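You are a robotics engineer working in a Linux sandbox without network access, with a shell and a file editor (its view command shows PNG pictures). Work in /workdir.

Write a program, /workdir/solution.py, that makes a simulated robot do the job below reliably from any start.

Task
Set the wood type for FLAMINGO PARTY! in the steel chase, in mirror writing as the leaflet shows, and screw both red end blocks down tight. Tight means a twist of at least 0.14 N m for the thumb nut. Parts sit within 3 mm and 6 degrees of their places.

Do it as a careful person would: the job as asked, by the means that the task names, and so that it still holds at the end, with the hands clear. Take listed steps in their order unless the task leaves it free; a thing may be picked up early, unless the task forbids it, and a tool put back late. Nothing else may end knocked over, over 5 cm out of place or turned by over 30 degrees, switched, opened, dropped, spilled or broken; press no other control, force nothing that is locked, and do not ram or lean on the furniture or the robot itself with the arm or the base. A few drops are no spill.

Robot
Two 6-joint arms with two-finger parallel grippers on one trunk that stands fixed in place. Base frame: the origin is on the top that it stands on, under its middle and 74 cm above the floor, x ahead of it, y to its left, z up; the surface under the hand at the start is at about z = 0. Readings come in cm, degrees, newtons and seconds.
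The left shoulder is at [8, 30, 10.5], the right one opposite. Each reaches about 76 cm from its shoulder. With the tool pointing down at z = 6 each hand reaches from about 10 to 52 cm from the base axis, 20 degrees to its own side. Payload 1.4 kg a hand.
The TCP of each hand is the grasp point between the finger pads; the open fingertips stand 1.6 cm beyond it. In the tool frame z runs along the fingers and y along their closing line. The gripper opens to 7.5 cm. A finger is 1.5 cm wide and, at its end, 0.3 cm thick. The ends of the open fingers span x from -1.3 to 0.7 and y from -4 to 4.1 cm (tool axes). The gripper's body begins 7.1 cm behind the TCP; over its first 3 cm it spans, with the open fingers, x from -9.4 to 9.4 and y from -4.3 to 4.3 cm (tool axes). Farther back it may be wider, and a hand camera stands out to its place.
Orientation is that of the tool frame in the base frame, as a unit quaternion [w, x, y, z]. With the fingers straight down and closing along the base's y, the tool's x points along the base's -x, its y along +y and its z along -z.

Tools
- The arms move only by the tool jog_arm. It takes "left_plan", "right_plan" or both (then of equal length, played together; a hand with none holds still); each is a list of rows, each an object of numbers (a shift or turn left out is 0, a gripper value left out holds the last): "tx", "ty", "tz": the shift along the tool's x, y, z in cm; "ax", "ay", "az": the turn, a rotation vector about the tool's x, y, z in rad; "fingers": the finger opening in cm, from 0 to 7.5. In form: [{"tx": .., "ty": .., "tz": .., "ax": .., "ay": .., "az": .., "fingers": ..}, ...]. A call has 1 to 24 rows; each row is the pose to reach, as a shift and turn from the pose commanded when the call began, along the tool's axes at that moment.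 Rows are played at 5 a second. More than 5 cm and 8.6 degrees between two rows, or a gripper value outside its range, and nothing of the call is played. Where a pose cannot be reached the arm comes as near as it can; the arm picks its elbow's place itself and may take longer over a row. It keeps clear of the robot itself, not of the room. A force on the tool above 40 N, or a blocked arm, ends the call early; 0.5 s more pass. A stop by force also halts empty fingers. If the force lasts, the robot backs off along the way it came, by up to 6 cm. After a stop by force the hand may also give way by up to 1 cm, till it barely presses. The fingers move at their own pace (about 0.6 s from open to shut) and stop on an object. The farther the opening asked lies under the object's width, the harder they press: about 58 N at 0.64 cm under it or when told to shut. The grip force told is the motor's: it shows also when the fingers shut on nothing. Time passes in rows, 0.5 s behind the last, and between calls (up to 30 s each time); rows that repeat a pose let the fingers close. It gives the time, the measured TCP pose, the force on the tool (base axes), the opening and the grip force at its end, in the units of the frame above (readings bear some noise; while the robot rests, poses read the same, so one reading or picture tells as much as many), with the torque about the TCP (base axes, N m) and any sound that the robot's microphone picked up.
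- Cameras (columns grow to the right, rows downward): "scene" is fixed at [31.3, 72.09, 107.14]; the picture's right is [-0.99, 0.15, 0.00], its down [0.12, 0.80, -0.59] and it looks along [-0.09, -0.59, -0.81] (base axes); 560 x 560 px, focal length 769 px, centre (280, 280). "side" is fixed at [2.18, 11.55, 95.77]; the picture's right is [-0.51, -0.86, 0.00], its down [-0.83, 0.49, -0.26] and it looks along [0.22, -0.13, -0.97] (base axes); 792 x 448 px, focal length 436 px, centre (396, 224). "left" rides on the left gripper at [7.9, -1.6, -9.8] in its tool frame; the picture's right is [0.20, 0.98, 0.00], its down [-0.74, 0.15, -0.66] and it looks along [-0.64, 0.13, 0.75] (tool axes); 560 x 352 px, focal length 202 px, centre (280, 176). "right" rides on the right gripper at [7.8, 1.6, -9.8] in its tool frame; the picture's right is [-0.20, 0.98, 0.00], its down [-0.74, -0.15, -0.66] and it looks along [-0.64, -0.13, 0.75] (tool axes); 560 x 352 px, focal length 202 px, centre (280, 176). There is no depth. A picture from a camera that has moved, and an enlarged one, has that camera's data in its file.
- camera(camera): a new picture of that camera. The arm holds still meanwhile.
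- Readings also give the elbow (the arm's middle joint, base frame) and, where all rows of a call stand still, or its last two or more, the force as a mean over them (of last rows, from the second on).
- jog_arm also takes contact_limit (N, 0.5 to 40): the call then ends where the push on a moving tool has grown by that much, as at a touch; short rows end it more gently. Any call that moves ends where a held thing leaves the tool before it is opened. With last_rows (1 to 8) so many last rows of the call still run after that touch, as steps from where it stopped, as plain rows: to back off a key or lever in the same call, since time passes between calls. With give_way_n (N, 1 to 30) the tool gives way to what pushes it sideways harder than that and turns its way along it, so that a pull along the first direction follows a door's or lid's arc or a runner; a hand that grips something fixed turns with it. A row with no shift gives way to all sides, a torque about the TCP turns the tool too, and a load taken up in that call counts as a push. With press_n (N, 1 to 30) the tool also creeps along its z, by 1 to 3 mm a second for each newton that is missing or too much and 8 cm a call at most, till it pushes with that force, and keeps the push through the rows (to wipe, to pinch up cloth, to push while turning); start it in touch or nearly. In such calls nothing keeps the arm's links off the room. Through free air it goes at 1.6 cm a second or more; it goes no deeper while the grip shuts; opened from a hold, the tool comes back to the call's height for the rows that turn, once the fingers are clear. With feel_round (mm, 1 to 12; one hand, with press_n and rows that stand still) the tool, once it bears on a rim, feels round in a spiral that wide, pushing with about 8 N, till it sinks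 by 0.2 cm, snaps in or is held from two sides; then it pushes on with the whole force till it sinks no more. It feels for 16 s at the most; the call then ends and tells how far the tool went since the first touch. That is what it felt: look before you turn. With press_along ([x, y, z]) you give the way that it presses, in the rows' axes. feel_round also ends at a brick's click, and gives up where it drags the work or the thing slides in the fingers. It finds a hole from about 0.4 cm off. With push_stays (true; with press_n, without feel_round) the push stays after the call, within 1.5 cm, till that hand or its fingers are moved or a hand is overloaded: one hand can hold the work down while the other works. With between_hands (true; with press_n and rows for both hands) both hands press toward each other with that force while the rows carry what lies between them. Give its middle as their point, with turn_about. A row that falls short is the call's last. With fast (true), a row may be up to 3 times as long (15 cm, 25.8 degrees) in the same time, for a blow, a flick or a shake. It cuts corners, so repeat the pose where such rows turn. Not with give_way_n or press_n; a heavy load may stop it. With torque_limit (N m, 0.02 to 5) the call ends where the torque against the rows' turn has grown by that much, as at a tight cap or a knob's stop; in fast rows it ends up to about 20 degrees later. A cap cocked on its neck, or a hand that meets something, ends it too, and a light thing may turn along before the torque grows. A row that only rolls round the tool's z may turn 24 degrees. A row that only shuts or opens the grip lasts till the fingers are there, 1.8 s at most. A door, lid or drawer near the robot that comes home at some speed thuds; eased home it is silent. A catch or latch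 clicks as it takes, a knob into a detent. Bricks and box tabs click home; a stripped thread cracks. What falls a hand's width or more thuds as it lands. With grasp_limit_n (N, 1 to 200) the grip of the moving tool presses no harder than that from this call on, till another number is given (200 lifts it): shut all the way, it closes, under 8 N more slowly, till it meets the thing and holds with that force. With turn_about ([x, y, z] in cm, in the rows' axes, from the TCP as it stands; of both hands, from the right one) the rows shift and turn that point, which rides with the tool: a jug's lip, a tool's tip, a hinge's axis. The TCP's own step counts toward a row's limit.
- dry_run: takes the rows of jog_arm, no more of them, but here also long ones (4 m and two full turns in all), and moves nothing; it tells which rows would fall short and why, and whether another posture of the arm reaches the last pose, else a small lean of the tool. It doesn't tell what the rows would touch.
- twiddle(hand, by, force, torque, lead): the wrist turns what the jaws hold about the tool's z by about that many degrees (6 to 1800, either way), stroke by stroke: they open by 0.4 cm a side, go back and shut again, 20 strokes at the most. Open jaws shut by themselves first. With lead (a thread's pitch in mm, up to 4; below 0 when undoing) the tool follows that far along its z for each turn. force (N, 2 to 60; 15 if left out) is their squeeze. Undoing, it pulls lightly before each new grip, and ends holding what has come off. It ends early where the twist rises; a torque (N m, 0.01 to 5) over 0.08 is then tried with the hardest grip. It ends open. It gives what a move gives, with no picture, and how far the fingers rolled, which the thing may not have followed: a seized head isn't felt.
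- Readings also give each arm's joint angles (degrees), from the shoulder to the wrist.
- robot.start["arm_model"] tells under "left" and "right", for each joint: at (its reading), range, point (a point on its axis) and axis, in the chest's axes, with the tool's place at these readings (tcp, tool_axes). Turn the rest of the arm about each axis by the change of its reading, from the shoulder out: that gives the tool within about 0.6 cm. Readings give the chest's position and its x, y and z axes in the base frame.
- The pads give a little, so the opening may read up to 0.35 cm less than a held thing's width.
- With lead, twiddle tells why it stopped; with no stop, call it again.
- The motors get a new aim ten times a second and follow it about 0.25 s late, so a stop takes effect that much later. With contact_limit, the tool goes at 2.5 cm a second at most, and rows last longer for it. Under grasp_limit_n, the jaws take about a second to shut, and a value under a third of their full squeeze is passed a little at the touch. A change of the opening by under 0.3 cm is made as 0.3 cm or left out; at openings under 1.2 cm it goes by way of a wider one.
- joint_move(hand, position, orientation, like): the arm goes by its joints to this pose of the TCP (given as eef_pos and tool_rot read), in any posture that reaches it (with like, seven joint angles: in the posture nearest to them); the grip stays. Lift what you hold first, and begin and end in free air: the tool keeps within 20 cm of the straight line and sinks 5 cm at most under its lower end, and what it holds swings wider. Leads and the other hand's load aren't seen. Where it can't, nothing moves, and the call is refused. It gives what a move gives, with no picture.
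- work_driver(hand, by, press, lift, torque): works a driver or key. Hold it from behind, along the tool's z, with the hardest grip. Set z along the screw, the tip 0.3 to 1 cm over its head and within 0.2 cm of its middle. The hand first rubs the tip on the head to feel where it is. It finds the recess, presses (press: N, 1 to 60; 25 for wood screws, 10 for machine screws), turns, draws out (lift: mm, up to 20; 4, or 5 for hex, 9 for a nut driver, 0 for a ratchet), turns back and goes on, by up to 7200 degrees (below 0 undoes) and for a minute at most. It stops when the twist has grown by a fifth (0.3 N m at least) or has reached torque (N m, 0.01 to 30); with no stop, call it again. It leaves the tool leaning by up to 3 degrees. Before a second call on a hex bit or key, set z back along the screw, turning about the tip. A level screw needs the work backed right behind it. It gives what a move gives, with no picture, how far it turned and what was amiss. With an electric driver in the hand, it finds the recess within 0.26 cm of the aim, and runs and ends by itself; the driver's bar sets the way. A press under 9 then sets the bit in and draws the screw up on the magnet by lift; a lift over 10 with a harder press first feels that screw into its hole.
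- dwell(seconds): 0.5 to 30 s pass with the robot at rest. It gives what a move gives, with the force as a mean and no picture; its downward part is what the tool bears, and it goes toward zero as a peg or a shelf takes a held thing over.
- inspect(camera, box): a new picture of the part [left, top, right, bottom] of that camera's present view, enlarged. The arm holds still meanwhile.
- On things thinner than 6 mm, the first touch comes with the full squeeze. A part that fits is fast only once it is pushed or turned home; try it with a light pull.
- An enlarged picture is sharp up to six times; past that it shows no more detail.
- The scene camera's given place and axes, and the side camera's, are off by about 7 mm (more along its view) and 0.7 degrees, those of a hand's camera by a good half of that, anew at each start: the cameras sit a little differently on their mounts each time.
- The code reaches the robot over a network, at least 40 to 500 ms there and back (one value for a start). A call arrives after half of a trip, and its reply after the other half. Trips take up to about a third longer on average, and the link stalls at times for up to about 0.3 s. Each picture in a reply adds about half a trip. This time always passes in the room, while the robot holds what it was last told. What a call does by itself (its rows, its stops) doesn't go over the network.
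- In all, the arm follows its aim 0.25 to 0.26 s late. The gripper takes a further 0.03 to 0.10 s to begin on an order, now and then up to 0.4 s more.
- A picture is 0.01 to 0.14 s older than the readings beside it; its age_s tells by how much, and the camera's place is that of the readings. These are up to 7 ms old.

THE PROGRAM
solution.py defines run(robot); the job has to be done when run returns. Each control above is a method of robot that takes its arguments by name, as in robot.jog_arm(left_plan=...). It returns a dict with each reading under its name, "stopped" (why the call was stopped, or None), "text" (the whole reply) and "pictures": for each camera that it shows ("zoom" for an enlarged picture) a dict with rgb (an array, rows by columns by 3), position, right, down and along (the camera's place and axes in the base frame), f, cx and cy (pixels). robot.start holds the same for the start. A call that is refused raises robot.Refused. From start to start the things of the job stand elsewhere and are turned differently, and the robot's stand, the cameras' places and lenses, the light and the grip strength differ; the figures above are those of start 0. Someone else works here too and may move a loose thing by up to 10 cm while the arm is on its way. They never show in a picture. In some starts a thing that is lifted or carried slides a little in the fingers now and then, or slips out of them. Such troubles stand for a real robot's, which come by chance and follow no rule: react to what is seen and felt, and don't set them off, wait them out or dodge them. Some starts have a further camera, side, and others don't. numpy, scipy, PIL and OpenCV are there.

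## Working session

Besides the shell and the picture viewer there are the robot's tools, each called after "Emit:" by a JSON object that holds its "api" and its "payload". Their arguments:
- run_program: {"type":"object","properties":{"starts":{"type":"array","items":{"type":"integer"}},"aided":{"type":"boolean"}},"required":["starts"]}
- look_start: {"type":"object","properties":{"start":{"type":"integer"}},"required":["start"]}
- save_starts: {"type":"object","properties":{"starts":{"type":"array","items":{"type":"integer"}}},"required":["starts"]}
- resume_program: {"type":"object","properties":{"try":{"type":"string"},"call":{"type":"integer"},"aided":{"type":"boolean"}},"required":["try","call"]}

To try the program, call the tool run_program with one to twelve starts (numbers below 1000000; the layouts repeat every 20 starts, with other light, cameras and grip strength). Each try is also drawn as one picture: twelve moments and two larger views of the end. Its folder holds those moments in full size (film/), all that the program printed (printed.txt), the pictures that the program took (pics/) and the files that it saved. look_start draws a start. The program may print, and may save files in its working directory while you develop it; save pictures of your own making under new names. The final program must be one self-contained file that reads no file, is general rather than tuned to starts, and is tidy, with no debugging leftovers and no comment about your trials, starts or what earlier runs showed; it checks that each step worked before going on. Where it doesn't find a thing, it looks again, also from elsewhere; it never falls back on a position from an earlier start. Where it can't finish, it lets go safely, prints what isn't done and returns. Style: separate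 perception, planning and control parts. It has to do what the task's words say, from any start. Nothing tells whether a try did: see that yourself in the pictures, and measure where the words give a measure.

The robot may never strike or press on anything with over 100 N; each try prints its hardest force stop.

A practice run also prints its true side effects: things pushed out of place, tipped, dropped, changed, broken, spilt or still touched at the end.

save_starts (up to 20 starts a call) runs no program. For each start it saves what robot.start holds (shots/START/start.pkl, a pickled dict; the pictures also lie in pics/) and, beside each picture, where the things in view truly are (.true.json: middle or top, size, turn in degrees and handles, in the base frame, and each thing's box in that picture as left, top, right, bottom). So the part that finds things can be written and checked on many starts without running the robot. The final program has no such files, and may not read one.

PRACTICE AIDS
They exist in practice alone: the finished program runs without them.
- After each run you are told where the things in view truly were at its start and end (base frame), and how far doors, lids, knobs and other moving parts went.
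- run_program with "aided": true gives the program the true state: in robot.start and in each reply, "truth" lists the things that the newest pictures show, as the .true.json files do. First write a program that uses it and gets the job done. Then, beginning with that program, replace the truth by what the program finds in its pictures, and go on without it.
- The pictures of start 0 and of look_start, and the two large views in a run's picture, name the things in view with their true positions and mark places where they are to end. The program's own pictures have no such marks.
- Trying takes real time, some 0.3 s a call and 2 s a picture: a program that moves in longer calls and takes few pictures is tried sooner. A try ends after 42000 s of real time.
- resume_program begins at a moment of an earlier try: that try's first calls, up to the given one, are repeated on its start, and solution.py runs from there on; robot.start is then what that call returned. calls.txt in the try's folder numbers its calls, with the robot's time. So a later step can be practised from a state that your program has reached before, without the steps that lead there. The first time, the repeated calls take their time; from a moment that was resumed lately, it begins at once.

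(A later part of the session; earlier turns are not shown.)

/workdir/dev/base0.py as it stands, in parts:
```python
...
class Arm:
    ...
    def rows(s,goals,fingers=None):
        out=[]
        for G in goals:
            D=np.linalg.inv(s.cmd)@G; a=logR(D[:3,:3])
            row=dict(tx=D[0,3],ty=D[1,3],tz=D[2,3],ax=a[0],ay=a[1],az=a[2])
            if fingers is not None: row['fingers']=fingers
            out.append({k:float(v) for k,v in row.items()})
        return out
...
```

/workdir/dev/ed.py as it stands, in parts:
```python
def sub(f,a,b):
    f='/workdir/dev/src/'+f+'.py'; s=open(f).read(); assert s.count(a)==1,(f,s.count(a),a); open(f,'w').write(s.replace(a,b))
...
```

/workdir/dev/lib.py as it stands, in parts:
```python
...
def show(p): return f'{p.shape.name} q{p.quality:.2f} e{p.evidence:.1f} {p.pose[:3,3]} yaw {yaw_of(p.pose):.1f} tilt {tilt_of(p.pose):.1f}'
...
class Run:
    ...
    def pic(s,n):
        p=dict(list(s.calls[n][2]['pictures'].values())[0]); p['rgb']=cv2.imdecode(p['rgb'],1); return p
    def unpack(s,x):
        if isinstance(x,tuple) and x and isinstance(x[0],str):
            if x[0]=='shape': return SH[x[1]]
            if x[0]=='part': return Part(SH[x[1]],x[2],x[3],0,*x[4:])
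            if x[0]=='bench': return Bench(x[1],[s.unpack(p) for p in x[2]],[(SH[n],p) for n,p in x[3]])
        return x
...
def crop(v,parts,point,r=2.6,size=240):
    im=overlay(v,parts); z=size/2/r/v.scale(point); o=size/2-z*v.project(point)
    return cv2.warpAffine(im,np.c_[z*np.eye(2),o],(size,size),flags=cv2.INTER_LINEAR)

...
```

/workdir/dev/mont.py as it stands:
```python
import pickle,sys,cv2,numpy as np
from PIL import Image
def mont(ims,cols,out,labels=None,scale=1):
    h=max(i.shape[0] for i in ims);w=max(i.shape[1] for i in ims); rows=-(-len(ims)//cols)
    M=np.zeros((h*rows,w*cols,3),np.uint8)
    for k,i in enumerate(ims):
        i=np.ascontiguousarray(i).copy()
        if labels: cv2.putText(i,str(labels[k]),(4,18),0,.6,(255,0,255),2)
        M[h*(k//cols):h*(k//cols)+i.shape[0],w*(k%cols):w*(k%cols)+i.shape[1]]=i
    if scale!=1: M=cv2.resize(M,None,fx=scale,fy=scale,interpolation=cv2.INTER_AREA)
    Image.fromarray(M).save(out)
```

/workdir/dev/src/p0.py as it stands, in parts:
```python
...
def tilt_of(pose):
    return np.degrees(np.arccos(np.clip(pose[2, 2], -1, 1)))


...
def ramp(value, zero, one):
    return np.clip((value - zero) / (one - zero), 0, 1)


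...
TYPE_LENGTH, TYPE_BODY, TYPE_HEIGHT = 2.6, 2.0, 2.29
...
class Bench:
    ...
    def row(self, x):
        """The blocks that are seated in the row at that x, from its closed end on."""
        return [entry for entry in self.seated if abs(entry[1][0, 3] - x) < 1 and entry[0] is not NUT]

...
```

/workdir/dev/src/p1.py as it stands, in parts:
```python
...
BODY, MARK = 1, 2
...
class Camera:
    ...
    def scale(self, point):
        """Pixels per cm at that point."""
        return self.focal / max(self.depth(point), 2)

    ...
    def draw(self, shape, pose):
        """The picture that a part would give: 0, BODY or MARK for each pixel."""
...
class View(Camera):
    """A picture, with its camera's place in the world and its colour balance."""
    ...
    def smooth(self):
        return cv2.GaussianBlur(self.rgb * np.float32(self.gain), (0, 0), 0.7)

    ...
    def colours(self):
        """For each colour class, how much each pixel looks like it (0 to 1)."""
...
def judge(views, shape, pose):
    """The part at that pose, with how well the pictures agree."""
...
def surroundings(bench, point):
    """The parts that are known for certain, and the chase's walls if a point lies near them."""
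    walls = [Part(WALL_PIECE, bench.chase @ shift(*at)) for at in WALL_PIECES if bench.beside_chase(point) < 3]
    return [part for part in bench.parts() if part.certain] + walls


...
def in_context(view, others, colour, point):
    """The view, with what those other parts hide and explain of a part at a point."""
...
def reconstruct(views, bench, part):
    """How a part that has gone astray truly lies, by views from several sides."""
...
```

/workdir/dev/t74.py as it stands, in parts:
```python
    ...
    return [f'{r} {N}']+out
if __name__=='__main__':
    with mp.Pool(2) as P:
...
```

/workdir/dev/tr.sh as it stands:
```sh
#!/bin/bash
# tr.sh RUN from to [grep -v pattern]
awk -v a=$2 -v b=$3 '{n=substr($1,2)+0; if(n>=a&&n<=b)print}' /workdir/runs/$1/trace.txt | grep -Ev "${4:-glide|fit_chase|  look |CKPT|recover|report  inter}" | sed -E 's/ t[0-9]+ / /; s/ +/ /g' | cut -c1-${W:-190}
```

```bash
cd /workdir/dev; W=170 ./tr.sh 043_start130 203 232; cat v.py; sed -n 1,200p harness.py
```

```text
#203 fetch A [2.70 -5.23 0.42 y0.0 t0.0] -> None
#205 DROP A [-1.56 -3.62 3.51 y-0.3 t0.4]
#206 bring_to_seat RAISED Interrupted('dropped')
#207 grip left 0 w 0.00 [-2.25 -4.49 6.34 y-89.8 t20.2]
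#208 grip left 0.90 w 1.01 [-2.28 -4.44 6.34 y-89.9 t20.0]
#215 recognise -> <A? q0.77 [-1.77 -3.94 0.77 y0.9 t24.0]>
#215 look_at [-2.24 -5.02 3.46] -> True
#215 find A [-2.24 -5.02 3.46] -> None
#228 reconstruct -> <A? q0.35 [-1.76 -4.18 0.96 y-0.7 t25.7]>
#229 choose_grasp A [2.70 -5.23 0.42 y0.0 t0.0] -> (G(right c7.4 d0 o4.0 [-11.63 -30.18 2.80 y8.5 t0.0]) <A q0.94 [-11.08 -30.10 -0.00 y98.5 t0.0]>)
#232 identify -> <A q0.94 [-11.08 -30.08 0.00 y98.2 t0.2]>
import sys
from lib import *
r=Run(sys.argv[1]); ims=[]
for n in sys.argv[2:]:
    n=int(n)
    while not r.calls[n][2].get('pictures'): n+=1
    im=r.pic(n)['rgb'].copy(); im=cv2.resize(im,(560,352)); cv2.putText(im,str(n),(5,20),0,0.7,(255,0,255),2); ims.append(im)
while len(ims)%2: ims.append(ims[0]*0)
cv2.imwrite('/tmp/v.png',np.vstack([np.hstack(ims[i:i+2]) for i in range(0,len(ims),2)])[...,::-1])


# ---------------------------------------------------------------- development harness
import pickle as _pk, time as _tm, traceback as _tb, types as _ty
np.set_printoptions(precision=2,suppress=True,linewidth=250)
_out=None; _R=None
def _fmt(v):
    if isinstance(v,Part): return f'<{v.shape.name}{"" if v.certain else "?"} q{v.quality:.2f} {_fmt(v.pose)}>'
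    if isinstance(v,Shape): return v.name
    if isinstance(v,Grasp): return f'G({v.side} c{v.cost:.1f} d{v.direct:d} o{v.opening:.1f} {_fmt(v.tool)})'
    if isinstance(v,Hand): return v.side
    if isinstance(v,View): return f'V{int(v.located)}'
    if isinstance(v,np.ndarray) and v.shape==(4,4):
        P=v if v[2,2]>0 else v@FINGERS_DOWN
        return '[%.2f %.2f %.2f y%.1f t%.1f]'%(*v[:3,3],yaw_of(P),tilt_of(P))
    if isinstance(v,(tuple,list)): return '('+' '.join(_fmt(x) for x in v[:6])+')'
    if isinstance(v,float): return f'{v:.2f}'
    if callable(v) or isinstance(v,(Bench,Job,Eyes,Planner,Scout)): return ''
    return str(v)
def LOG(*a):
    if _out: print(f'#{_R.n} t{_R.t:.0f}',*[_fmt(x) for x in a],file=_out,flush=True)
class _Logged:
    def __init__(s,robot):
        s._r=robot; s.start=robot.start; s.Refused=robot.Refused; s.n=0; s.t=0; s.truth=None
        s.f=open('calls.pkl','wb'); _pk.dump(dict(robot.start),s.f)
    def __getattr__(s,name):
        def f(**kw):
            try: r=getattr(s._r,name)(**kw)
            except s.Refused as e:
                _pk.dump((name,kw,str(e)),s.f); s.f.flush(); LOG('REFUSED',name,str(e)[:200]); raise
            s.n+=1; s.t=r.get('t',s.t); s.truth=r.get('truth',s.truth); d=dict(r)
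            d['pictures']={k:{**p,'rgb':cv2.imencode('.png',np.ascontiguousarray(p['rgb']),[cv2.IMWRITE_PNG_COMPRESSION,1])[1]} for k,p in r.get('pictures',{}).items()}
            _pk.dump((name,kw,d),s.f); s.f.flush()
            if s.f.tell()>30e6: s.f.close(); s.f=open(f'calls_{s.n:05d}.pkl','wb')
            if r.get('stopped') or any('of reach' in k or 'short' in k for k in r) or name=='twiddle' or 'feel_round' in kw or 'torque_limit' in kw or 'sound' in r['text']: LOG('  !',name,r.get('stopped'),{k:v for k,v in r.items() if not k.startswith(('left_','right_','chest','text','pictures','truth','stopped')) and k!='t' and 'allow' not in k},*([r['left_torque'],r['right_torque']] if 'torque_limit' in kw else []))
            return r
        return f
def _trace(owner,name,args=True,post=None):
    fn=owner[name] if isinstance(owner,dict) else getattr(owner,name,None)
    if fn is None: return
    def w(*a,**k):
        try: r=fn(*a,**k)
        except (Interrupted,GiveUp) as e:
            if not getattr(e,'told',0): e.told=1; LOG(name,'RAISED',repr(e))
            raise
        if post: post(r,*a,**k)
        else: LOG(name,*(a if args else ()),'->',r)
        return r
    if isinstance(owner,dict): owner[name]=w
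    else: setattr(owner,name,w)
def _moved(r,h,*legs,**k):
    g=legs[-1][0]; LOG('   glide',h,g,'err',h.pose[:3,3]-g[:3,3],np.degrees(log6(h.pose@inv(g))[3:]).round(1),'F',h.force,'w',h.width)
def _cases():
    f=open('cases.pkl','wb'); G=globals(); of=View.__init__
    def tagged(v,*a):
        of(v,*a); v.n=_R.n
    View.__init__=tagged
    def pack(x):
        if isinstance(x,Shape): return ('shape',x.name)
        if isinstance(x,Part): return ('part',x.shape.name,x.pose,x.quality,x.certain)
        if isinstance(x,Bench): return ('bench',x.chase,[pack(p) for p in x.loose],[(s.name,p) for s,p in x.seated])
        return x
    def hook(n):
        fn=G[n]
        def w(v,*a,**k):
            A=[pack(x) for x in a]; r=fn(v,*a,**k); _pk.dump((n,v.n,v.pose,v.gain,A,pack(r)),f); f.flush(); return r
        G[n]=w
    for n in ('recognise','identify','fit_held','fit_seated','find_fingertip','fit_chase'): hook(n)
    rc=G['reconstruct']
    def w(views,b,p):
        A=[[(v.n,v.pose,v.gain) for v in views],pack(b),pack(p)]; r=rc(views,b,p); _pk.dump(('reconstruct',views[0].n,views[0].pose,views[0].gain,A,pack(r)),f); f.flush(); return r
    G['reconstruct']=w
def _install():
    G=globals(); _cases()
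    for n in ('recognise','reconstruct','identify','fit_held','fit_seated'): _trace(G,n,False)
    _trace(G,'find_chase',False); _trace(G,'fit_chase',False); _trace(G,'find_fingertip',False)
    _trace(Hand,'glide',post=_moved); _trace(Hand,'travel',post=lambda r,h,g,**k:_moved(r,h,(g,1)))
    _trace(Hand,'push',post=lambda r,h,*l:_moved(r,h,*l))
    _trace(Hand,'twist',post=lambda r,h,d,t:LOG('   twist',h,d,r,h.width,h.pose))
    _trace(Hand,'grip',post=lambda r,h,o,*n:LOG('   grip',h,o,'w',h.width,h.pose))
    _trace(Eyes,'take_in',post=lambda r,e,c,p:LOG('  look',c,r,*([e.hands[c].pose] if c in e.hands else [])))
    _trace(Eyes,'check_fingertips',post=lambda r,e,h,s:LOG('fingertips',list(s),h.model.state[20:23],np.degrees(h.model.state[23:])))
    for n in ('choose_grasp','fetch','put_aside','bring_to_seat','slide_in','thread_on','onto_stud','look_at_seat','recover','withdraw')+TRACE: _trace(Job,n)
    for n in ('look_at','find','proofread'): _trace(Scout,n)
    _trace(Bench,'unbook'); _trace(Bench,'book',post=lambda r,b,s,p:LOG('install',s,p))
    for n in ('fetch','bring_to_seat'): _checkpointed(n)
TRACE=()
_SH={s.name:s for v in SHAPES_BY_COLOUR.values() for s in v}
def _plain(o): return {k:v for k,v in o.__dict__.items() if isinstance(v,(np.ndarray,np.generic,float,int,bool,str,type(None)))}
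def _checkpointed(name):
    fn=getattr(Job,name)
    def w(j,*a):
        b=j.bench; l=j.load
        d=dict(hands={s:(_plain(h),_plain(h.model)) for s,h in j.arms.hands.items()},job=_plain(j),scout=_plain(j.scout),arms=_plain(j.arms),gains=j.eyes.gains,chase=b.chase,
          loose=[(p.shape.name,_plain(p)) for p in b.loose],seated=[(s.name,p) for s,p in b.seated],load=l and (l.hand.side,l.shape.name,l.hold),args=[x.name if isinstance(x,Shape) else x for x in a],name=name)
        with open('ckpt.pkl','ab') as f: _pk.dump((_R.n,d),f)
        LOG('CKPT',name,*a[:1]); return fn(j,*a)
    setattr(Job,name,w)
def resumed(robot,run,n):
    import os
    folder=f'/workdir/runs/{run}/'
    with open(folder+'calls.pkl','rb') as f: robot.start=_pk.load(f)
    robot.f.seek(0); robot.f.truncate(); _pk.dump(robot.start,robot.f)
    with open(folder+'ckpt.pkl','rb') as f:
        while True:
            k,d=_pk.load(f)
            if k==n: break
    j=Job(robot); b=j.bench
    for s,(h,m) in d['hands'].items(): j.arms.hands[s].__dict__.update(h); j.arms.hands[s].model.__dict__.update(m)
    j.__dict__.update(d['job']); j.scout.__dict__.update(d.get('scout',{'chase_lost':False})); j.arms.__dict__.update(d['arms']); j.eyes.gains=d['gains']; b.chase=d['chase']
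    b.loose=[Part(_SH[n],**{k:v for k,v in p.items()}) for n,p in d['loose']]; b.seated=[(_SH[n],p) for n,p in d['seated']]
    l=d['load']; j.load=l and Load(j.arms.hands[l[0]],_SH[l[1]],l[2],span_of(_SH[l[1]],squared(l[2],_SH[l[1]])))
    return j,d['args'][-1]
_run0=run
def main(robot): return _run0(robot)
def run(robot):
    global _out,_R
    _out=open('trace.txt','w'); _R=_Logged(robot); _install(); t=_tm.process_time()
    try: main(_R)
    except Exception: s=_tb.format_exc(); LOG(s); print(s.strip().split('\n')[-1][:200])
    print('calls',_R.n,'t',_R.t,'cpu',round(_tm.process_time()-t))
```

```bash
cd /workdir/dev; cat > t77.py <<'E'
from lib import *
import sys
R=Run(sys.argv[1]); want=list(map(int,sys.argv[2:])); rows=[]
for name,n,pose,gain,A,r in R.cases:
    if name=='reconstruct' and any(0<=w-n<15 for w in want):
        views=[View(R.pic(k),p,g) for k,p,g in A[0]]; b=R.unpack(A[1]); p=R.unpack(A[2]); old=R.unpack(r)
        new=reconstruct(views,b,p)
        print(n,'in',show(p),'\n  old',show(old),'\n  new',show(new))
        cv=[in_context(v,surroundings(b,new.centre),'wood',new.centre) for v in views]
        print([round(judge([v],new.shape,new.pose).quality,2) for v in cv],[round(judge([v],new.shape,new.pose).quality,2) for v in views])
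        rows.append(np.hstack([crop(v,[],new.centre,3,220) for v in views]+[crop(v,[new],new.centre,3,220) for v in views]))
W=max(r.shape[1] for r in rows)
cv2.imwrite('/tmp/v.png',np.vstack([np.pad(r,((0,0),(0,W-r.shape[1]),(0,0))) for r in rows])[...,::-1])
E
python t77.py 043_start130 228 347 515 579; sed -n 1,200p src/p1.py
```

```text
219 in A q0.77 e0.0 [-1.77 -3.94  0.77] yaw 0.9 tilt 24.0 
  old A q0.35 e0.0 [-1.76 -4.18  0.96] yaw -0.7 tilt 25.7 
  new A q0.35 e4.3 [-1.76 -4.18  0.96] yaw -0.7 tilt 25.7
[np.float32(0.54), np.float32(0.84), np.float32(-0.33)] [np.float32(0.54), np.float32(0.84), np.float32(-0.33)]
338 in A q0.79 e0.0 [-2.22 -4.38  0.82] yaw 1.8 tilt 18.0 
  old A q0.66 e0.0 [-2.08 -4.54  0.87] yaw -0.0 tilt 21.7 
  new A q0.66 e4.9 [-2.08 -4.54  0.87] yaw -0.0 tilt 21.7
[np.float32(0.76), np.float32(0.87), np.float32(0.34)] [np.float32(0.76), np.float32(0.87), np.float32(0.34)]
506 in A q0.74 e0.0 [-2.06 -4.93  1.18] yaw 0.6 tilt 20.8 
  old A q0.45 e0.0 [-1.98 -4.93  0.86] yaw 0.7 tilt 20.7 
  new A q0.45 e3.8 [-1.98 -4.93  0.86] yaw 0.7 tilt 20.7
[np.float32(0.83), np.float32(0.85), np.float32(-0.35)] [np.float32(0.82), np.float32(0.81), np.float32(-0.35)]
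570 in A q0.76 e0.0 [-1.9  -3.61  0.78] yaw 0.7 tilt 22.0 
  old A q0.83 e0.0 [-1.21 -4.28  1.49] yaw 2.3 tilt 59.8 
  new A q0.83 e5.9 [-1.21 -4.28  1.49] yaw 2.3 tilt 59.8
[np.float32(0.8), np.float32(0.84), np.float32(0.85)] [np.float32(0.79), np.float32(0.84), np.float32(0.85)]
# ======================================================================================
# Perception: pictures and colours
# ======================================================================================

MAT_COLOUR = np.array([47.0, 78.0, 64.5], np.float32)   # every camera is balanced to see this
BODY, MARK = 1, 2


def sample(image, pixels):
    grid = pixels.reshape(len(pixels), -1, 2).astype(np.float32)
    values = cv2.remap(image, grid[..., 0], grid[..., 1], cv2.INTER_LINEAR)
    return values.reshape(pixels.shape[:-1] + image.shape[2:])


def told_pose(picture):
    """Where the robot believes the camera to be, in its base frame."""
    axes = np.array([picture['right'], picture['down'], picture['along']], float).T
    left, _, right = np.linalg.svd(axes)
    return frame(left @ right, picture['position'])


class Camera:
    """A pinhole camera somewhere in the world."""

    def __init__(self, size, focal, centre, pose):
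        self.size, self.focal, self.centre, self.pose = np.array(size), focal, np.array(centre), pose

    def depth(self, points):
        return (np.asarray(points, float) - self.pose[:3, 3]) @ self.pose[:3, 2]

    def project(self, points):
        local = (np.asarray(points, float) - self.pose[:3, 3]) @ self.pose[:3, :3]
        return local[..., :2] / np.maximum(local[..., 2:], 1e-3) * self.focal + self.centre

    def on_plane(self, pixel, z):
        ray = self.pose[:3, :3] @ np.r_[(pixel - self.centre) / self.focal, 1]
        return self.pose[:3, 3] + ray * (z - self.pose[2, 3]) / min(ray[2], -1e-3)

    def scale(self, point):
        """Pixels per cm at that point."""
        return self.focal / max(self.depth(point), 2)

    def elevation(self, point):
        """How steeply the camera looks down on a point."""
        return np.degrees(np.arcsin(unit(self.pose[:3, 3] - point)[2]))

    def inside(self, pixels, margin=0.0):
        return ((pixels >= margin) & (pixels <= self.size - 1 - margin)).all(-1)

    def index(self, pixels):
        """The rows and columns nearest to these pixels."""
        return tuple(np.int32((pixels + 0.5).clip(0, self.size - 1)).T[::-1])

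    def shows(self, point, radius=0.0):
        return self.depth(point) > 3 and self.inside(self.project(point), radius * self.scale(point))

    def across(self, points, directions):
        """Pixels of world points on edges, and the edges' normals in the picture."""
        pixels = self.project(points)
        tangents = unit(self.project(points + 0.01 * directions) - pixels)
        return pixels, tangents[:, ::-1] * (-1, 1)

    def pull(self, pose, points, normals):
        """How far points of a thing move along these picture normals for a step of its pose."""
        to_camera = inv(self.pose) @ pose
        local = apply(to_camera, points)
        slant = (normals * local[:, :2]).sum(1) / local[:, 2]
        linear = (np.c_[normals, -slant] * self.focal / local[:, 2:]) @ to_camera[:3, :3]
        return np.c_[linear, np.cross(points, linear)]

    def draw(self, shape, pose):
        """The picture that a part would give: 0, BODY or MARK for each pixel."""
        image = np.zeros(self.size[::-1], np.uint8)
        from_below = apply(inv(pose), self.pose[:3, 3])[2] < shape.high[2]
        for prism in sorted(shape.prisms, key=lambda p: from_below and not p.is_mark):
            bottom, top = (16 * self.project(apply(pose, prism.corners))).clip(-1e6, 1e6)
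            if not prism.is_mark:
                cv2.fillConvexPoly(image, cv2.convexHull(np.int32([*bottom, *top])), BODY, shift=4)
                continue
            layers = min(2 + int(np.linalg.norm(top[0] - bottom[0]) / 32), 12)
            for layer in np.int32(np.linspace(bottom, top, layers)):
                cv2.fillPoly(image, [layer[span] for span in prism.spans], MARK, shift=4)
        return image


class View(Camera):
    """A picture, with its camera's place in the world and its colour balance."""

    def __init__(self, picture, pose, gain=1.0):
        self.rgb, self.gain = np.asarray(picture['rgb'], np.float32), gain
        self.located = False    # whether the mat's grid bore the pose out
        self.hidden = np.zeros(self.rgb.shape[:2], bool)    # where known things would hide a part,
        self.accounted = None                               # and where they look as expected (0 to 1)
        self.known_scores = {}
        super().__init__(self.rgb.shape[1::-1], picture['f'],
                         (picture['cx'] - 0.5, picture['cy'] - 0.5), pose)

    def from_above(self, image, z, low, high, step):
        """An image of this view laid out on a level plane, indexed by x and y."""
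        x, y = np.meshgrid(*(np.arange(a, b, step) for a, b in zip(low, high)), indexing='ij')
        points = np.dstack([x, y, np.full_like(x, z)])
        return sample(image, self.project(points).clip(-9, 9999)) * (self.depth(points) > 3)

    @cached_property
    def smooth(self):
        return cv2.GaussianBlur(self.rgb * np.float32(self.gain), (0, 0), 0.7)

    @cached_property
    def colours(self):
        """For each colour class, how much each pixel looks like it (0 to 1)."""
        r, g, b = cv2.split(self.smooth + 4)
        redness, warmth, light = np.log(r / g), np.log(g / b), (r + g + b) / 3
        around = np.ones((5, 5))
        reddish = ramp(redness, 0.42, 0.58)
        brass = ramp(warmth + 0.13 * reddish, 0.49, 0.58)    # also where it mirrors an end block
        # Where it mirrors the leaflet, brass is nearly as pale as wood: its yellow parts tell.
        bright, yellow = ramp(light, 140, 165), cv2.dilate(cv2.erode(brass, around), around, iterations=6)
        brass = np.maximum(brass, ramp(warmth + 0.07 * bright, 0.38, 0.45) * yellow)
        # A glint on it is white.
        brass = np.maximum(brass, bright * cv2.morphologyEx(brass, cv2.MORPH_CLOSE, around, iterations=8))
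        red = reddish * (1 - brass)
        green = ramp(redness, -0.16, -0.28) * (1 - brass)
        warm = ramp(warmth, 0.12, 0.22)
        grey = (1 - green) * (1 - red) * (1 - warm)
        ink = grey * ramp(light, 125, 95)
        wood = warm * ramp(redness, -0.16, -0.03) * (1 - red) * (1 - brass)
        # On a blurred edge the bright wood lends its hue to the ink: part the two by brightness.
        darkest, brightest = cv2.erode(r, around), cv2.dilate(r, around)
        lent = wood * cv2.dilate(ink, around) * ramp((r - darkest) / (brightest - darkest + 1), 0.6, 0.4)
        wood, ink = wood - lent, ink + lent
        # The flank of a raised face takes on the wood's hue too, but is darker than any wood.
        wood, ink = wood * ramp(light, 36, 48), ink + wood * ramp(light, 60, 48)
        # Or it mirrors the mat, and is darker than that.
        green, ink = green * ramp(light, 21, 27), ink + green * ramp(light, 27, 21)
        # Brass mirrors the mat, but keeps much more yellow than that has.
        brass = np.maximum(brass, ramp(warmth, 0.3, 0.42) * ramp(redness, -0.08, -0.16))
        return {'red': red, 'brass': brass, 'green': green, 'wood': wood, 'ink': ink,
                'steel': grey * ramp(light, 70, 100), 'hole': np.maximum(ramp(r, 130, 90), brass)}    # a stud may fill it

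    def scores(self, shape):
        """How well each pixel fits a part's body and its mark, and how much it speaks for either."""
        if shape.body not in self.known_scores:
            likeness = np.dstack([self.colours[name] for name in (shape.body, shape.mark)])
            matches, hidden = 2 * likeness - 1, self.hidden[..., None]
            votes = matches if self.accounted is None else np.minimum(matches, likeness - self.accounted[..., None])
            self.known_scores[shape.body] = np.dstack([np.where(hidden, matches.clip(0.6), matches),
                                                       np.where(hidden, votes.clip(0), votes)])
        return self.known_scores[shape.body]


class Patch:
    """The surroundings of a point in a view at a set scale, to hold drawings of parts against."""
    FINE = 3

    def __init__(self, view, shape, point, radius, pixels_per_cm):
        zoom, side = pixels_per_cm / view.scale(point), 2 * round(radius * pixels_per_cm) + 1
        offset = side // 2 - zoom * view.project(point)
        scores = cv2.warpAffine(cv2.GaussianBlur(view.scores(shape), (0, 0), 0.25 / min(zoom, 1)),
                                np.c_[zoom * np.eye(2), offset], (side, side), borderValue=(-0.5,) * 4)
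        self.matches, self.votes = scores[..., :2].copy(), scores[..., 2:].copy()
        self.camera = Camera((side * self.FINE,) * 2, view.focal * zoom * self.FINE,
                             (view.centre * zoom + offset + 0.5) * self.FINE - 0.5, view.pose)

    def coverage(self, shape, pose):
        """For each pixel, the shares that the part's body and mark would cover."""
        drawn = self.camera.draw(shape, pose)
        masks = cv2.merge([cv2.compare(drawn, label, cv2.CMP_EQ) for label in (BODY, MARK)])
        return np.float32(cv2.resize(masks, self.votes.shape[:2], interpolation=cv2.INTER_AREA)) / 255


def mat_mask(rgb):
    r, g, b = np.moveaxis(cv2.GaussianBlur(rgb, (0, 0), 0.8), 2, 0)
    return ((g - r) / (g + r + 10) > 0.11) & (g > 0.95 * b)


def colour_gain(view):
    """The gains that give the mat its known colour; None where too little of it shows."""
    mask = mat_mask(view.rgb)
    return MAT_COLOUR / np.median(view.rgb[mask], 0) if mask.mean() > 0.04 else None


def peak_offset(before, top, after):
    return np.clip(0.5 * (before - after) / np.minimum(before - 2 * top + after, -1e-6), -1, 1)


def robust_weights(misses, sigma):
    return 1 / sigma ** 2 / (1 + (misses / sigma / 2) ** 2) ** 2


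# ======================================================================================
# Perception: where a camera is, by the mat's border and grid
# ======================================================================================

def grid_pieces():
    xs, ys = (np.arange(1 - half, half, GRID_PITCH) for half in MAT_HALF)
    pieces = [((x, y + 1, 0), Y) for x in xs for y in ys[:-1]]
    pieces += [((x + 1, y, 0), X) for x in xs[:-1] for y in ys]
    return (np.array(column, float) for column in zip(*pieces))
```

View /tmp/v.png

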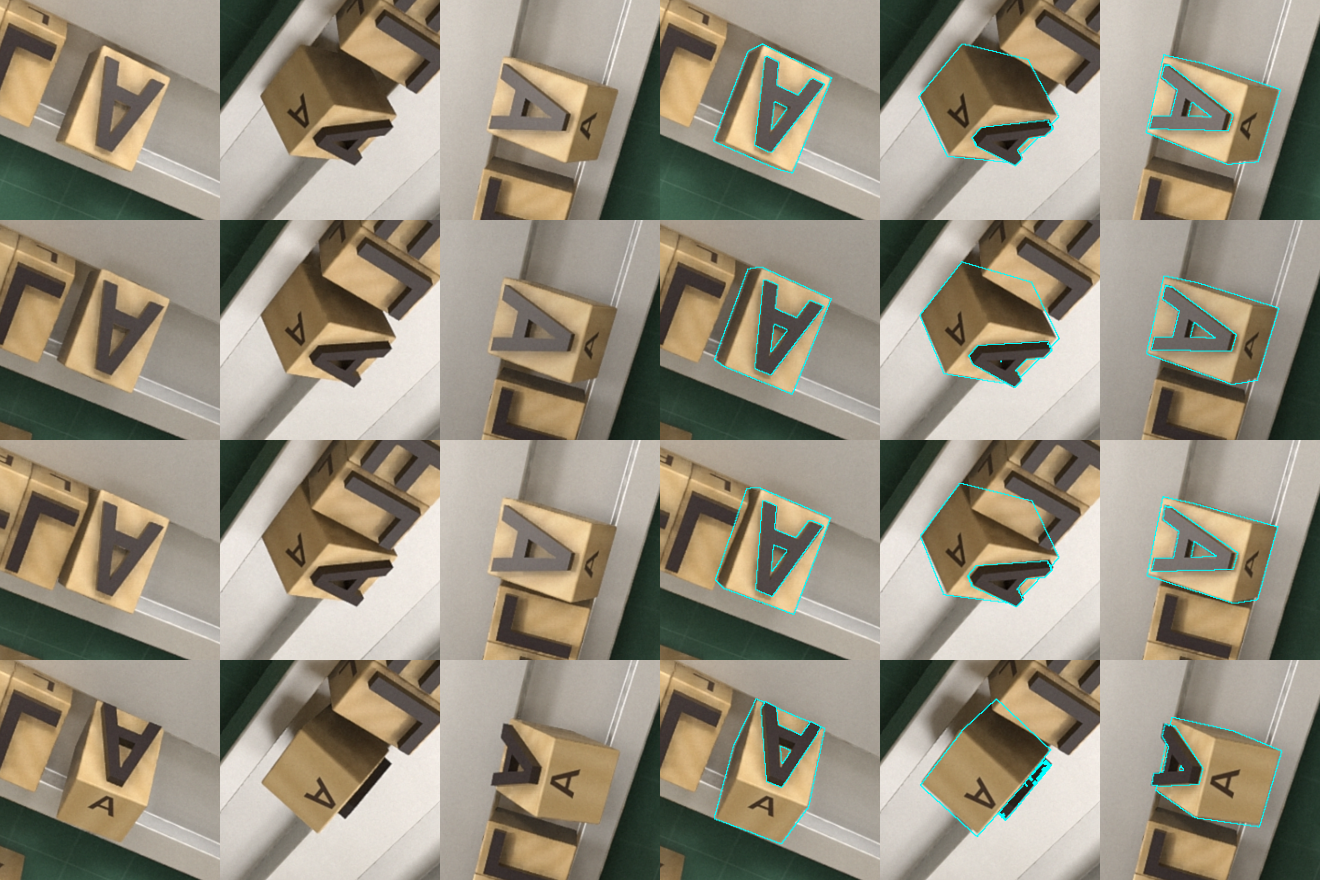

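```bash
cd /workdir/dev; cat > t78.py <<'E'
from lib import *
from multiprocessing import Pool
def stats(v,p):
    d=v.draw(p.shape,p.pose); k=np.ones((5,5)); light=v.smooth.mean(2)+4
    top=v.draw(replace(p.shape,prisms=[replace(p.shape.prisms[1],bottom=TYPE_HEIGHT)]),p.pose)
    m=cv2.erode(np.uint8(top==MARK),k)>0; b=cv2.erode(np.uint8(d==BODY),k)>0
    if m.sum()<30 or b.sum()<30: return None
    near=cv2.dilate(cv2.erode(v.colours['wood']*light,np.ones((3,3))),k,iterations=8)
    r,g,bl=np.median(v.smooth[m]+4,0)
    return (np.median(light[m]),np.median(near[m]),v.colours['ink'][m].mean(),np.log(r/g),np.log(g/bl),tilt_of(p.pose),p.quality)
def work(r):
    R=Run(r); out=[]
    for name,n,pose,gain,A,res in R.cases:
        if name not in('identify','reconstruct','fit_held','fit_seated') or not n: continue
        p=R.unpack(res)
        if p.shape.body!='wood' or (p.quality<0.3): continue
        for k,P,g in (A[0] if name=='reconstruct' else [(n,pose,gain)]):
            s=stats(View(R.pic(k),P,g),p)
            if s: out.append((r[-12:],name,k,p.shape.name,*s))
    return out
if __name__=='__main__':
    L=sum(Pool(4).map(work,sorted(glob.glob('/workdir/runs/04[3]_*')+glob.glob('/workdir/runs/039_*'))),[])
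    pickle.dump(L,open('/tmp/ink.pkl','wb'))
    for name in ('identify','reconstruct','fit_held','fit_seated'):
        a=np.array([l[4:] for l in L if l[1]==name]); print(name,len(a)); print(np.percentile(np.c_[a[:,:5],a[:,0]/a[:,1]],[1,10,50,90,99],axis=0))
    for l in sorted(L,key=lambda l:-l[4])[:25]: print(*l[:4],np.array(l[4:]))
E
nproc; python t78.py
```

```text
2
identify 413
[[ 22.53  56.49   0.52  -0.07  -0.03   0.28]
 [ 42.79 100.69   1.     0.05  -0.02   0.32]
 [ 52.19 135.79   1.     0.09   0.     0.39]
 [ 63.98 169.54   1.     0.12   0.03   0.5 ]
 [105.59 199.24   1.     0.14   0.23   0.71]]
reconstruct 184
[[ 17.65  55.27   0.    -0.27  -0.02   0.18]
 [ 26.89  85.9    0.01  -0.13  -0.01   0.29]
 [ 71.02 171.05   0.99   0.06   0.05   0.41]
 [168.49 200.88   1.     0.12   0.31   0.96]
 [202.39 223.55   1.     0.15   0.35   0.97]]
fit_held 371
[[ 17.54   0.     0.7   -0.    -0.04   0.24]
 [ 20.46   3.43   1.     0.02  -0.01   0.36]
 [ 31.8   54.56   1.     0.06   0.07   0.56]
 [ 52.79 113.86   1.     0.14   0.1   13.94]
 [ 88.9  167.65   1.     0.17   0.22    nan]]
fit_seated 1181
[[ 37.69  83.22   0.99   0.03  -0.02   0.3 ]
 [ 44.12 109.47   1.     0.06  -0.01   0.34]
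 [ 54.03 136.69   1.     0.09   0.01   0.4 ]
 [ 67.67 164.11   1.     0.12   0.03   0.48]
 [ 81.93 188.7    1.     0.14   0.05   0.61]]
043_start124 reconstruct 477 flamingo [218.56 226.83   0.05   0.14   0.31  90.33   0.98]
043_start121 reconstruct 157 A [217.25 224.93   0.01   0.11   0.24  90.19   0.97]
043_start130 identify 83 F [210.09 225.74   0.     0.11   0.31 131.81   0.99]
043_start135 reconstruct 332 flamingo [199.34 207.69   0.     0.12   0.31  90.16   0.91]
043_start121 reconstruct 346 A [194.64 199.74   0.01   0.11   0.23  90.48   0.97]
043_start132 reconstruct 225 A [189.6  198.61   0.01   0.14   0.32  89.81   0.95]
043_start121 reconstruct 194 A [186.24 193.57   0.02   0.1    0.24  90.36   0.97]
043_start121 reconstruct 302 A [184.1  192.15   0.02   0.09   0.25  90.34   0.97]
043_start121 reconstruct 236 A [183.93 191.75   0.     0.1    0.25  90.44   0.98]
043_start123 reconstruct 122 L [179.91 195.57   0.06   0.12   0.29  90.53   0.83]
043_start121 reconstruct 382 A [177.08 184.77   0.01   0.1    0.26  90.38   0.97]
043_start132 reconstruct 133 A [176.42 185.25   0.01   0.14   0.31  89.68   0.95]
043_start121 reconstruct 264 A [176.18 182.99   0.01   0.1    0.24  90.36   0.97]
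043_start132 reconstruct 207 A [173.69 182.58   0.01   0.12   0.32  89.62   0.95]
043_start128 reconstruct 201 I [172.92 179.62   0.     0.1    0.29  90.     0.97]
043_start124 reconstruct 404 flamingo [172.21 181.16   0.09   0.14   0.33  90.25   0.94]
043_start132 reconstruct 263 A [171.46 179.72   0.01   0.13   0.31  89.65   0.95]
043_start121 reconstruct 812 ! [170.44 174.45   0.     0.08   0.26  89.24   0.95]
043_start128 reconstruct 440 balloon [169.67 175.49   0.     0.07   0.27  90.04   0.92]
043_start121 reconstruct 122 A [168.55 175.25   0.01   0.07   0.25  90.37   0.96]
043_start124 reconstruct 693 A [168.36 182.64   0.01   0.13   0.32  90.21   0.98]
043_start121 reconstruct 456 flamingo [168.15 174.47   0.01   0.09   0.3   90.3    0.97]
043_start124 reconstruct 434 flamingo [166.6  174.02   0.01   0.13   0.35  90.41   0.95]
043_start121 reconstruct 467 flamingo [164.62 175.82   0.03   0.11   0.31  90.3    0.97]
043_start130 reconstruct 78 F [164.49 172.75   0.06   0.1    0.29 131.59   0.98]/workdir/dev/t78.py:25: RuntimeWarning: divide by zero encountered in divide
  a=np.array([l[4:] for l in L if l[1]==name]); print(name,len(a)); print(np.percentile(np.c_[a[:,:5],a[:,0]/a[:,1]],[1,10,50,90,99],axis=0))
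numpy/lib/_function_base_impl.py:4671: RuntimeWarning: invalid value encountered in subtract
  diff_b_a = subtract(b, a)
```

```bash
cd /workdir/dev; python - <<'E'
import pickle,numpy as np
np.set_printoptions(precision=2,suppress=True,linewidth=200)
L=pickle.load(open('/tmp/ink.pkl','rb'))
L=[l for l in L if l[8]<0.15 and l[7]>0]
for l in sorted(L,key=lambda l:-l[4])[:22]: print(*l[:4],np.array(l[4:]))
E
```

```text
043_start130 reconstruct 228 A [129.11 198.59   0.     0.    -0.    25.71   0.35]
043_start135 reconstruct 611 R [103.7  187.49   0.71   0.01  -0.02  29.35   0.79]
043_start124 reconstruct 901 Y [103.15 166.55   0.74   0.01   0.04  36.22   0.83]
043_start130 reconstruct 219 A [102.39 211.55   0.75   0.02  -0.02  25.71   0.35]
043_start123 reconstruct 531 O [ 98.94 186.27   0.87   0.03  -0.02  34.83   0.86]
043_start130 reconstruct 822 P [ 95.91 178.32   0.94   0.02   0.    41.42   0.83]
039_start112 reconstruct 424 balloon [ 95.86 216.15   0.97   0.04  -0.01  22.46   0.9 ]
039_start112 reconstruct 388 balloon [ 94.98 214.91   0.99   0.03   0.    22.84   0.89]
039_start118 fit_held 321 P [ 94.37 118.98   0.98   0.    -0.     5.14   0.65]
043_start135 fit_seated 757 flamingo [ 93.12 188.61   1.     0.05  -0.01   3.03   0.78]
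043_start135 reconstruct 73 F [ 92.98 156.22   1.     0.    -0.02   1.36   0.77]
039_start112 reconstruct 398 balloon [ 92.16 195.34   1.     0.03  -0.01  22.84   0.89]
043_start121 reconstruct 720 Y [ 91.86 170.93   0.99   0.     0.05  37.7    0.85]
039_start112 reconstruct 434 balloon [ 91.76 198.43   1.     0.03  -0.01  22.46   0.9 ]
043_start123 reconstruct 872 Y [ 91.55 172.74   1.     0.03   0.04  35.16   0.86]
039_start113 fit_seated 466 P [ 91.1  178.91   1.     0.06  -0.01   0.94   0.88]
043_start124 reconstruct 69 F [ 90.26 206.48   0.45   0.13   0.06  88.4    0.89]
043_start121 fit_held 571 P [ 90.07 129.24   1.     0.02  -0.02   1.22   0.62]
043_start130 reconstruct 1060 balloon [ 90.06 193.5    1.     0.03  -0.02  18.92   0.91]
043_start123 reconstruct 544 O [ 89.95 142.28   1.     0.04   0.02  34.83   0.86]
043_start121 fit_held 826 ! [ 88.4  176.1    0.88   0.02  -0.01  20.24   0.74]
043_start130 reconstruct 506 A [ 87.97 207.31   1.     0.03  -0.01  20.7    0.45]
```

```bash
cd /workdir/dev; cat ed.py; cat replay.py; python - <<'E'
from ed import *
sub('p1',"""        # Brass mirrors the mat, but""","""        # A face that mirrors the lamp is light grey, yet darker than the wood on both sides of it.
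        sheen = ramp(cv2.morphologyEx(wood * light, cv2.MORPH_CLOSE, around, iterations=11) / light, 1.05, 1.2)
        ink = np.maximum(ink, grey * sheen)
        # Brass mirrors the mat, but""")
E
python t77.py 043_start130 228 347 515 579 | grep -v ' in '; ls -t t*.py | head -12 | xargs head -3 | cut -c1-160
```

```text
def sub(f,a,b):
    f='/workdir/dev/src/'+f+'.py'; s=open(f).read(); assert s.count(a)==1,(f,s.count(a),a); open(f,'w').write(s.replace(a,b))
def between(f,a,b,new):
    f='/workdir/dev/src/'+f+'.py'; s=open(f).read(); assert s.count(a)==1,(f,s.count(a),a); i=s.index(a); j=s.index(b,i+1) if b else len(s); open(f,'w').write(s[:i]+new+s[j:])
import sys,os,pickle,runpy,cv2,numpy as np,shutil
run=sys.argv[1]; src=sys.argv[2] if len(sys.argv)>2 else '/workdir/solution.py'
L=[]
with open(f'/workdir/runs/{run}/calls.pkl','rb') as f:
    while True:
        try: L.append(pickle.load(f))
        except EOFError: break
class R:
    class Refused(Exception): pass
    start=L.pop(0)
    def __getattr__(s,n):
        def f(**k):
            name,kw,r=L.pop(0); assert name==n,(name,n)
            if isinstance(r,str): raise R.Refused(r)
            r['pictures']={k:{**p,'rgb':cv2.imdecode(p['rgb'],1)} for k,p in r['pictures'].items()}
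            return r
        return f
os.makedirs('/tmp/rep',exist_ok=True); os.chdir('/tmp/rep')
runpy.run_path(src)['run'](R())
if len(sys.argv)<3: shutil.copy('cases.pkl',f'/workdir/runs/{run}/cases.pkl')
  old A q0.35 e0.0 [-1.76 -4.18  0.96] yaw -0.7 tilt 25.7 
  new A q0.75 e5.6 [-1.76 -4.18  0.96] yaw -0.8 tilt 25.8
[np.float32(0.67), np.float32(0.85), np.float32(0.73)] [np.float32(0.67), np.float32(0.84), np.float32(0.73)]
  old A q0.66 e0.0 [-2.08 -4.54  0.87] yaw -0.0 tilt 21.7 
  new A q0.78 e5.6 [-2.07 -4.55  0.87] yaw -0.1 tilt 21.7
[np.float32(0.77), np.float32(0.88), np.float32(0.71)] [np.float32(0.76), np.float32(0.87), np.float32(0.71)]
  old A q0.45 e0.0 [-1.98 -4.93  0.86] yaw 0.7 tilt 20.7 
  new A q0.81 e4.8 [-1.97 -4.95  0.87] yaw -0.0 tilt 21.1
[np.float32(0.84), np.float32(0.86), np.float32(0.72)] [np.float32(0.82), np.float32(0.82), np.float32(0.72)]
  old A q0.83 e0.0 [-1.21 -4.28  1.49] yaw 2.3 tilt 59.8 
  new A q0.83 e5.9 [-1.21 -4.28  1.49] yaw 2.3 tilt 59.8
[np.float32(0.8), np.float32(0.84), np.float32(0.85)] [np.float32(0.8), np.float32(0.84), np.float32(0.85)]
==> t78.py <==
from lib import *
from multiprocessing import Pool
def stats(v,p):

==> t77.py <==
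from lib import *
import sys
R=Run(sys.argv[1]); want=list(map(int,sys.argv[2:])); rows=[]

==> t76.py <==
from lib import *
ims=[]
for s in range(20):

==> t75.py <==
from lib import *
R=Run('043_start135')
j,seat=offline('043_start135',358)

==> t74.py <==
from lib import *
import multiprocessing as mp
def work(r):

==> t73.py <==
from lib import *
def peak(v,b):
    step=.25

==> t72.py <==
from lib import *
R=Run('037_start32'); out=[]
rec=[c for c in R.get('recognise') if c[1] in (801,820)]

==> t71.py <==
from lib import *
j,seat=offline('037_start27',660); b=j.bench
print([show(p) for p in b.loose if b.is_on_chase(p)], b.chase[:3,3])

==> t69.py <==
from lib import *
from PIL import Image
R='/workdir/runs/038_start109/pics/'

==> t70.py <==
from lib import *
import multiprocessing as mp
def work(r):

==> t68.py <==
from lib import *
for run in sorted(sum((glob.glob(f'/workdir/runs/{r}_start*') for r in sys.argv[1:]),[])):
    r=Run(run)

==> t67.py <==
from lib import *
j,seat=offline('034_start25',1258); b=j.bench; rng=np.random.default_rng(0); b.loose=[]
for shape in (END_BLOCK,END_BLOCK):
```

```bash
cd /workdir/dev; cat t74.py; cat > t79.py <<'E'
from lib import *
R=Run('043_start130'); rows=[]
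for name,n,pose,gain,A,r in R.cases:
    if name=='reconstruct' and n in (219,506):
        p=R.unpack(r)
        for k,P,g in A[0][::2]:
            v=View(R.pic(k),P,g); row=[crop(v,[],p.centre,2.5,220)]; print(v.scale(p.centre))
            for c in ('wood','ink','steel'):
                w=copy(v); w.rgb=np.dstack([v.colours[c]*255]*3); row.append(crop(w,[p],p.centre,2.5,220))
            rows.append(np.hstack(row))
cv2.imwrite('/tmp/v.png',np.vstack(rows)[...,::-1])
E
python t79.py
```

```text
from lib import *
import multiprocessing as mp
def work(r):
    out=[]; N=0
    for k,d in stream(rundir(r)+'/ckpt.pkl'):
        if d['load']: continue
        j,seat=offline(r,k); shape=j.planner.open_seats()[0][0]
        for part in j.bench.of_kind(shape)[:1]:
            a=j.planner.grasps(part,seat,j.arms.busy_side); N+=1
            if not a: continue
            old=min(a,key=lambda g:g.cost-10*j.planner.straddles(g.tool,part))
            if j.planner.straddles(old.tool,part): out.append(f'{r} {k} {show(part)} old {pf(old.tool)} c{old.cost-10:.1f} d{old.direct} new {pf(a[0].tool)} c{a[0].cost:.1f} d{a[0].direct}')
    return [f'{r} {N}']+out
if __name__=='__main__':
    with mp.Pool(2) as P:
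        for o in P.map(work,['039_start109','039_start110','039_start112','039_start118','037_start26','037_start32','037_start24']): print('\n'.join(o))
39.94778106698002
40.08723668302633
39.13701378492433
39.204946359181854
```

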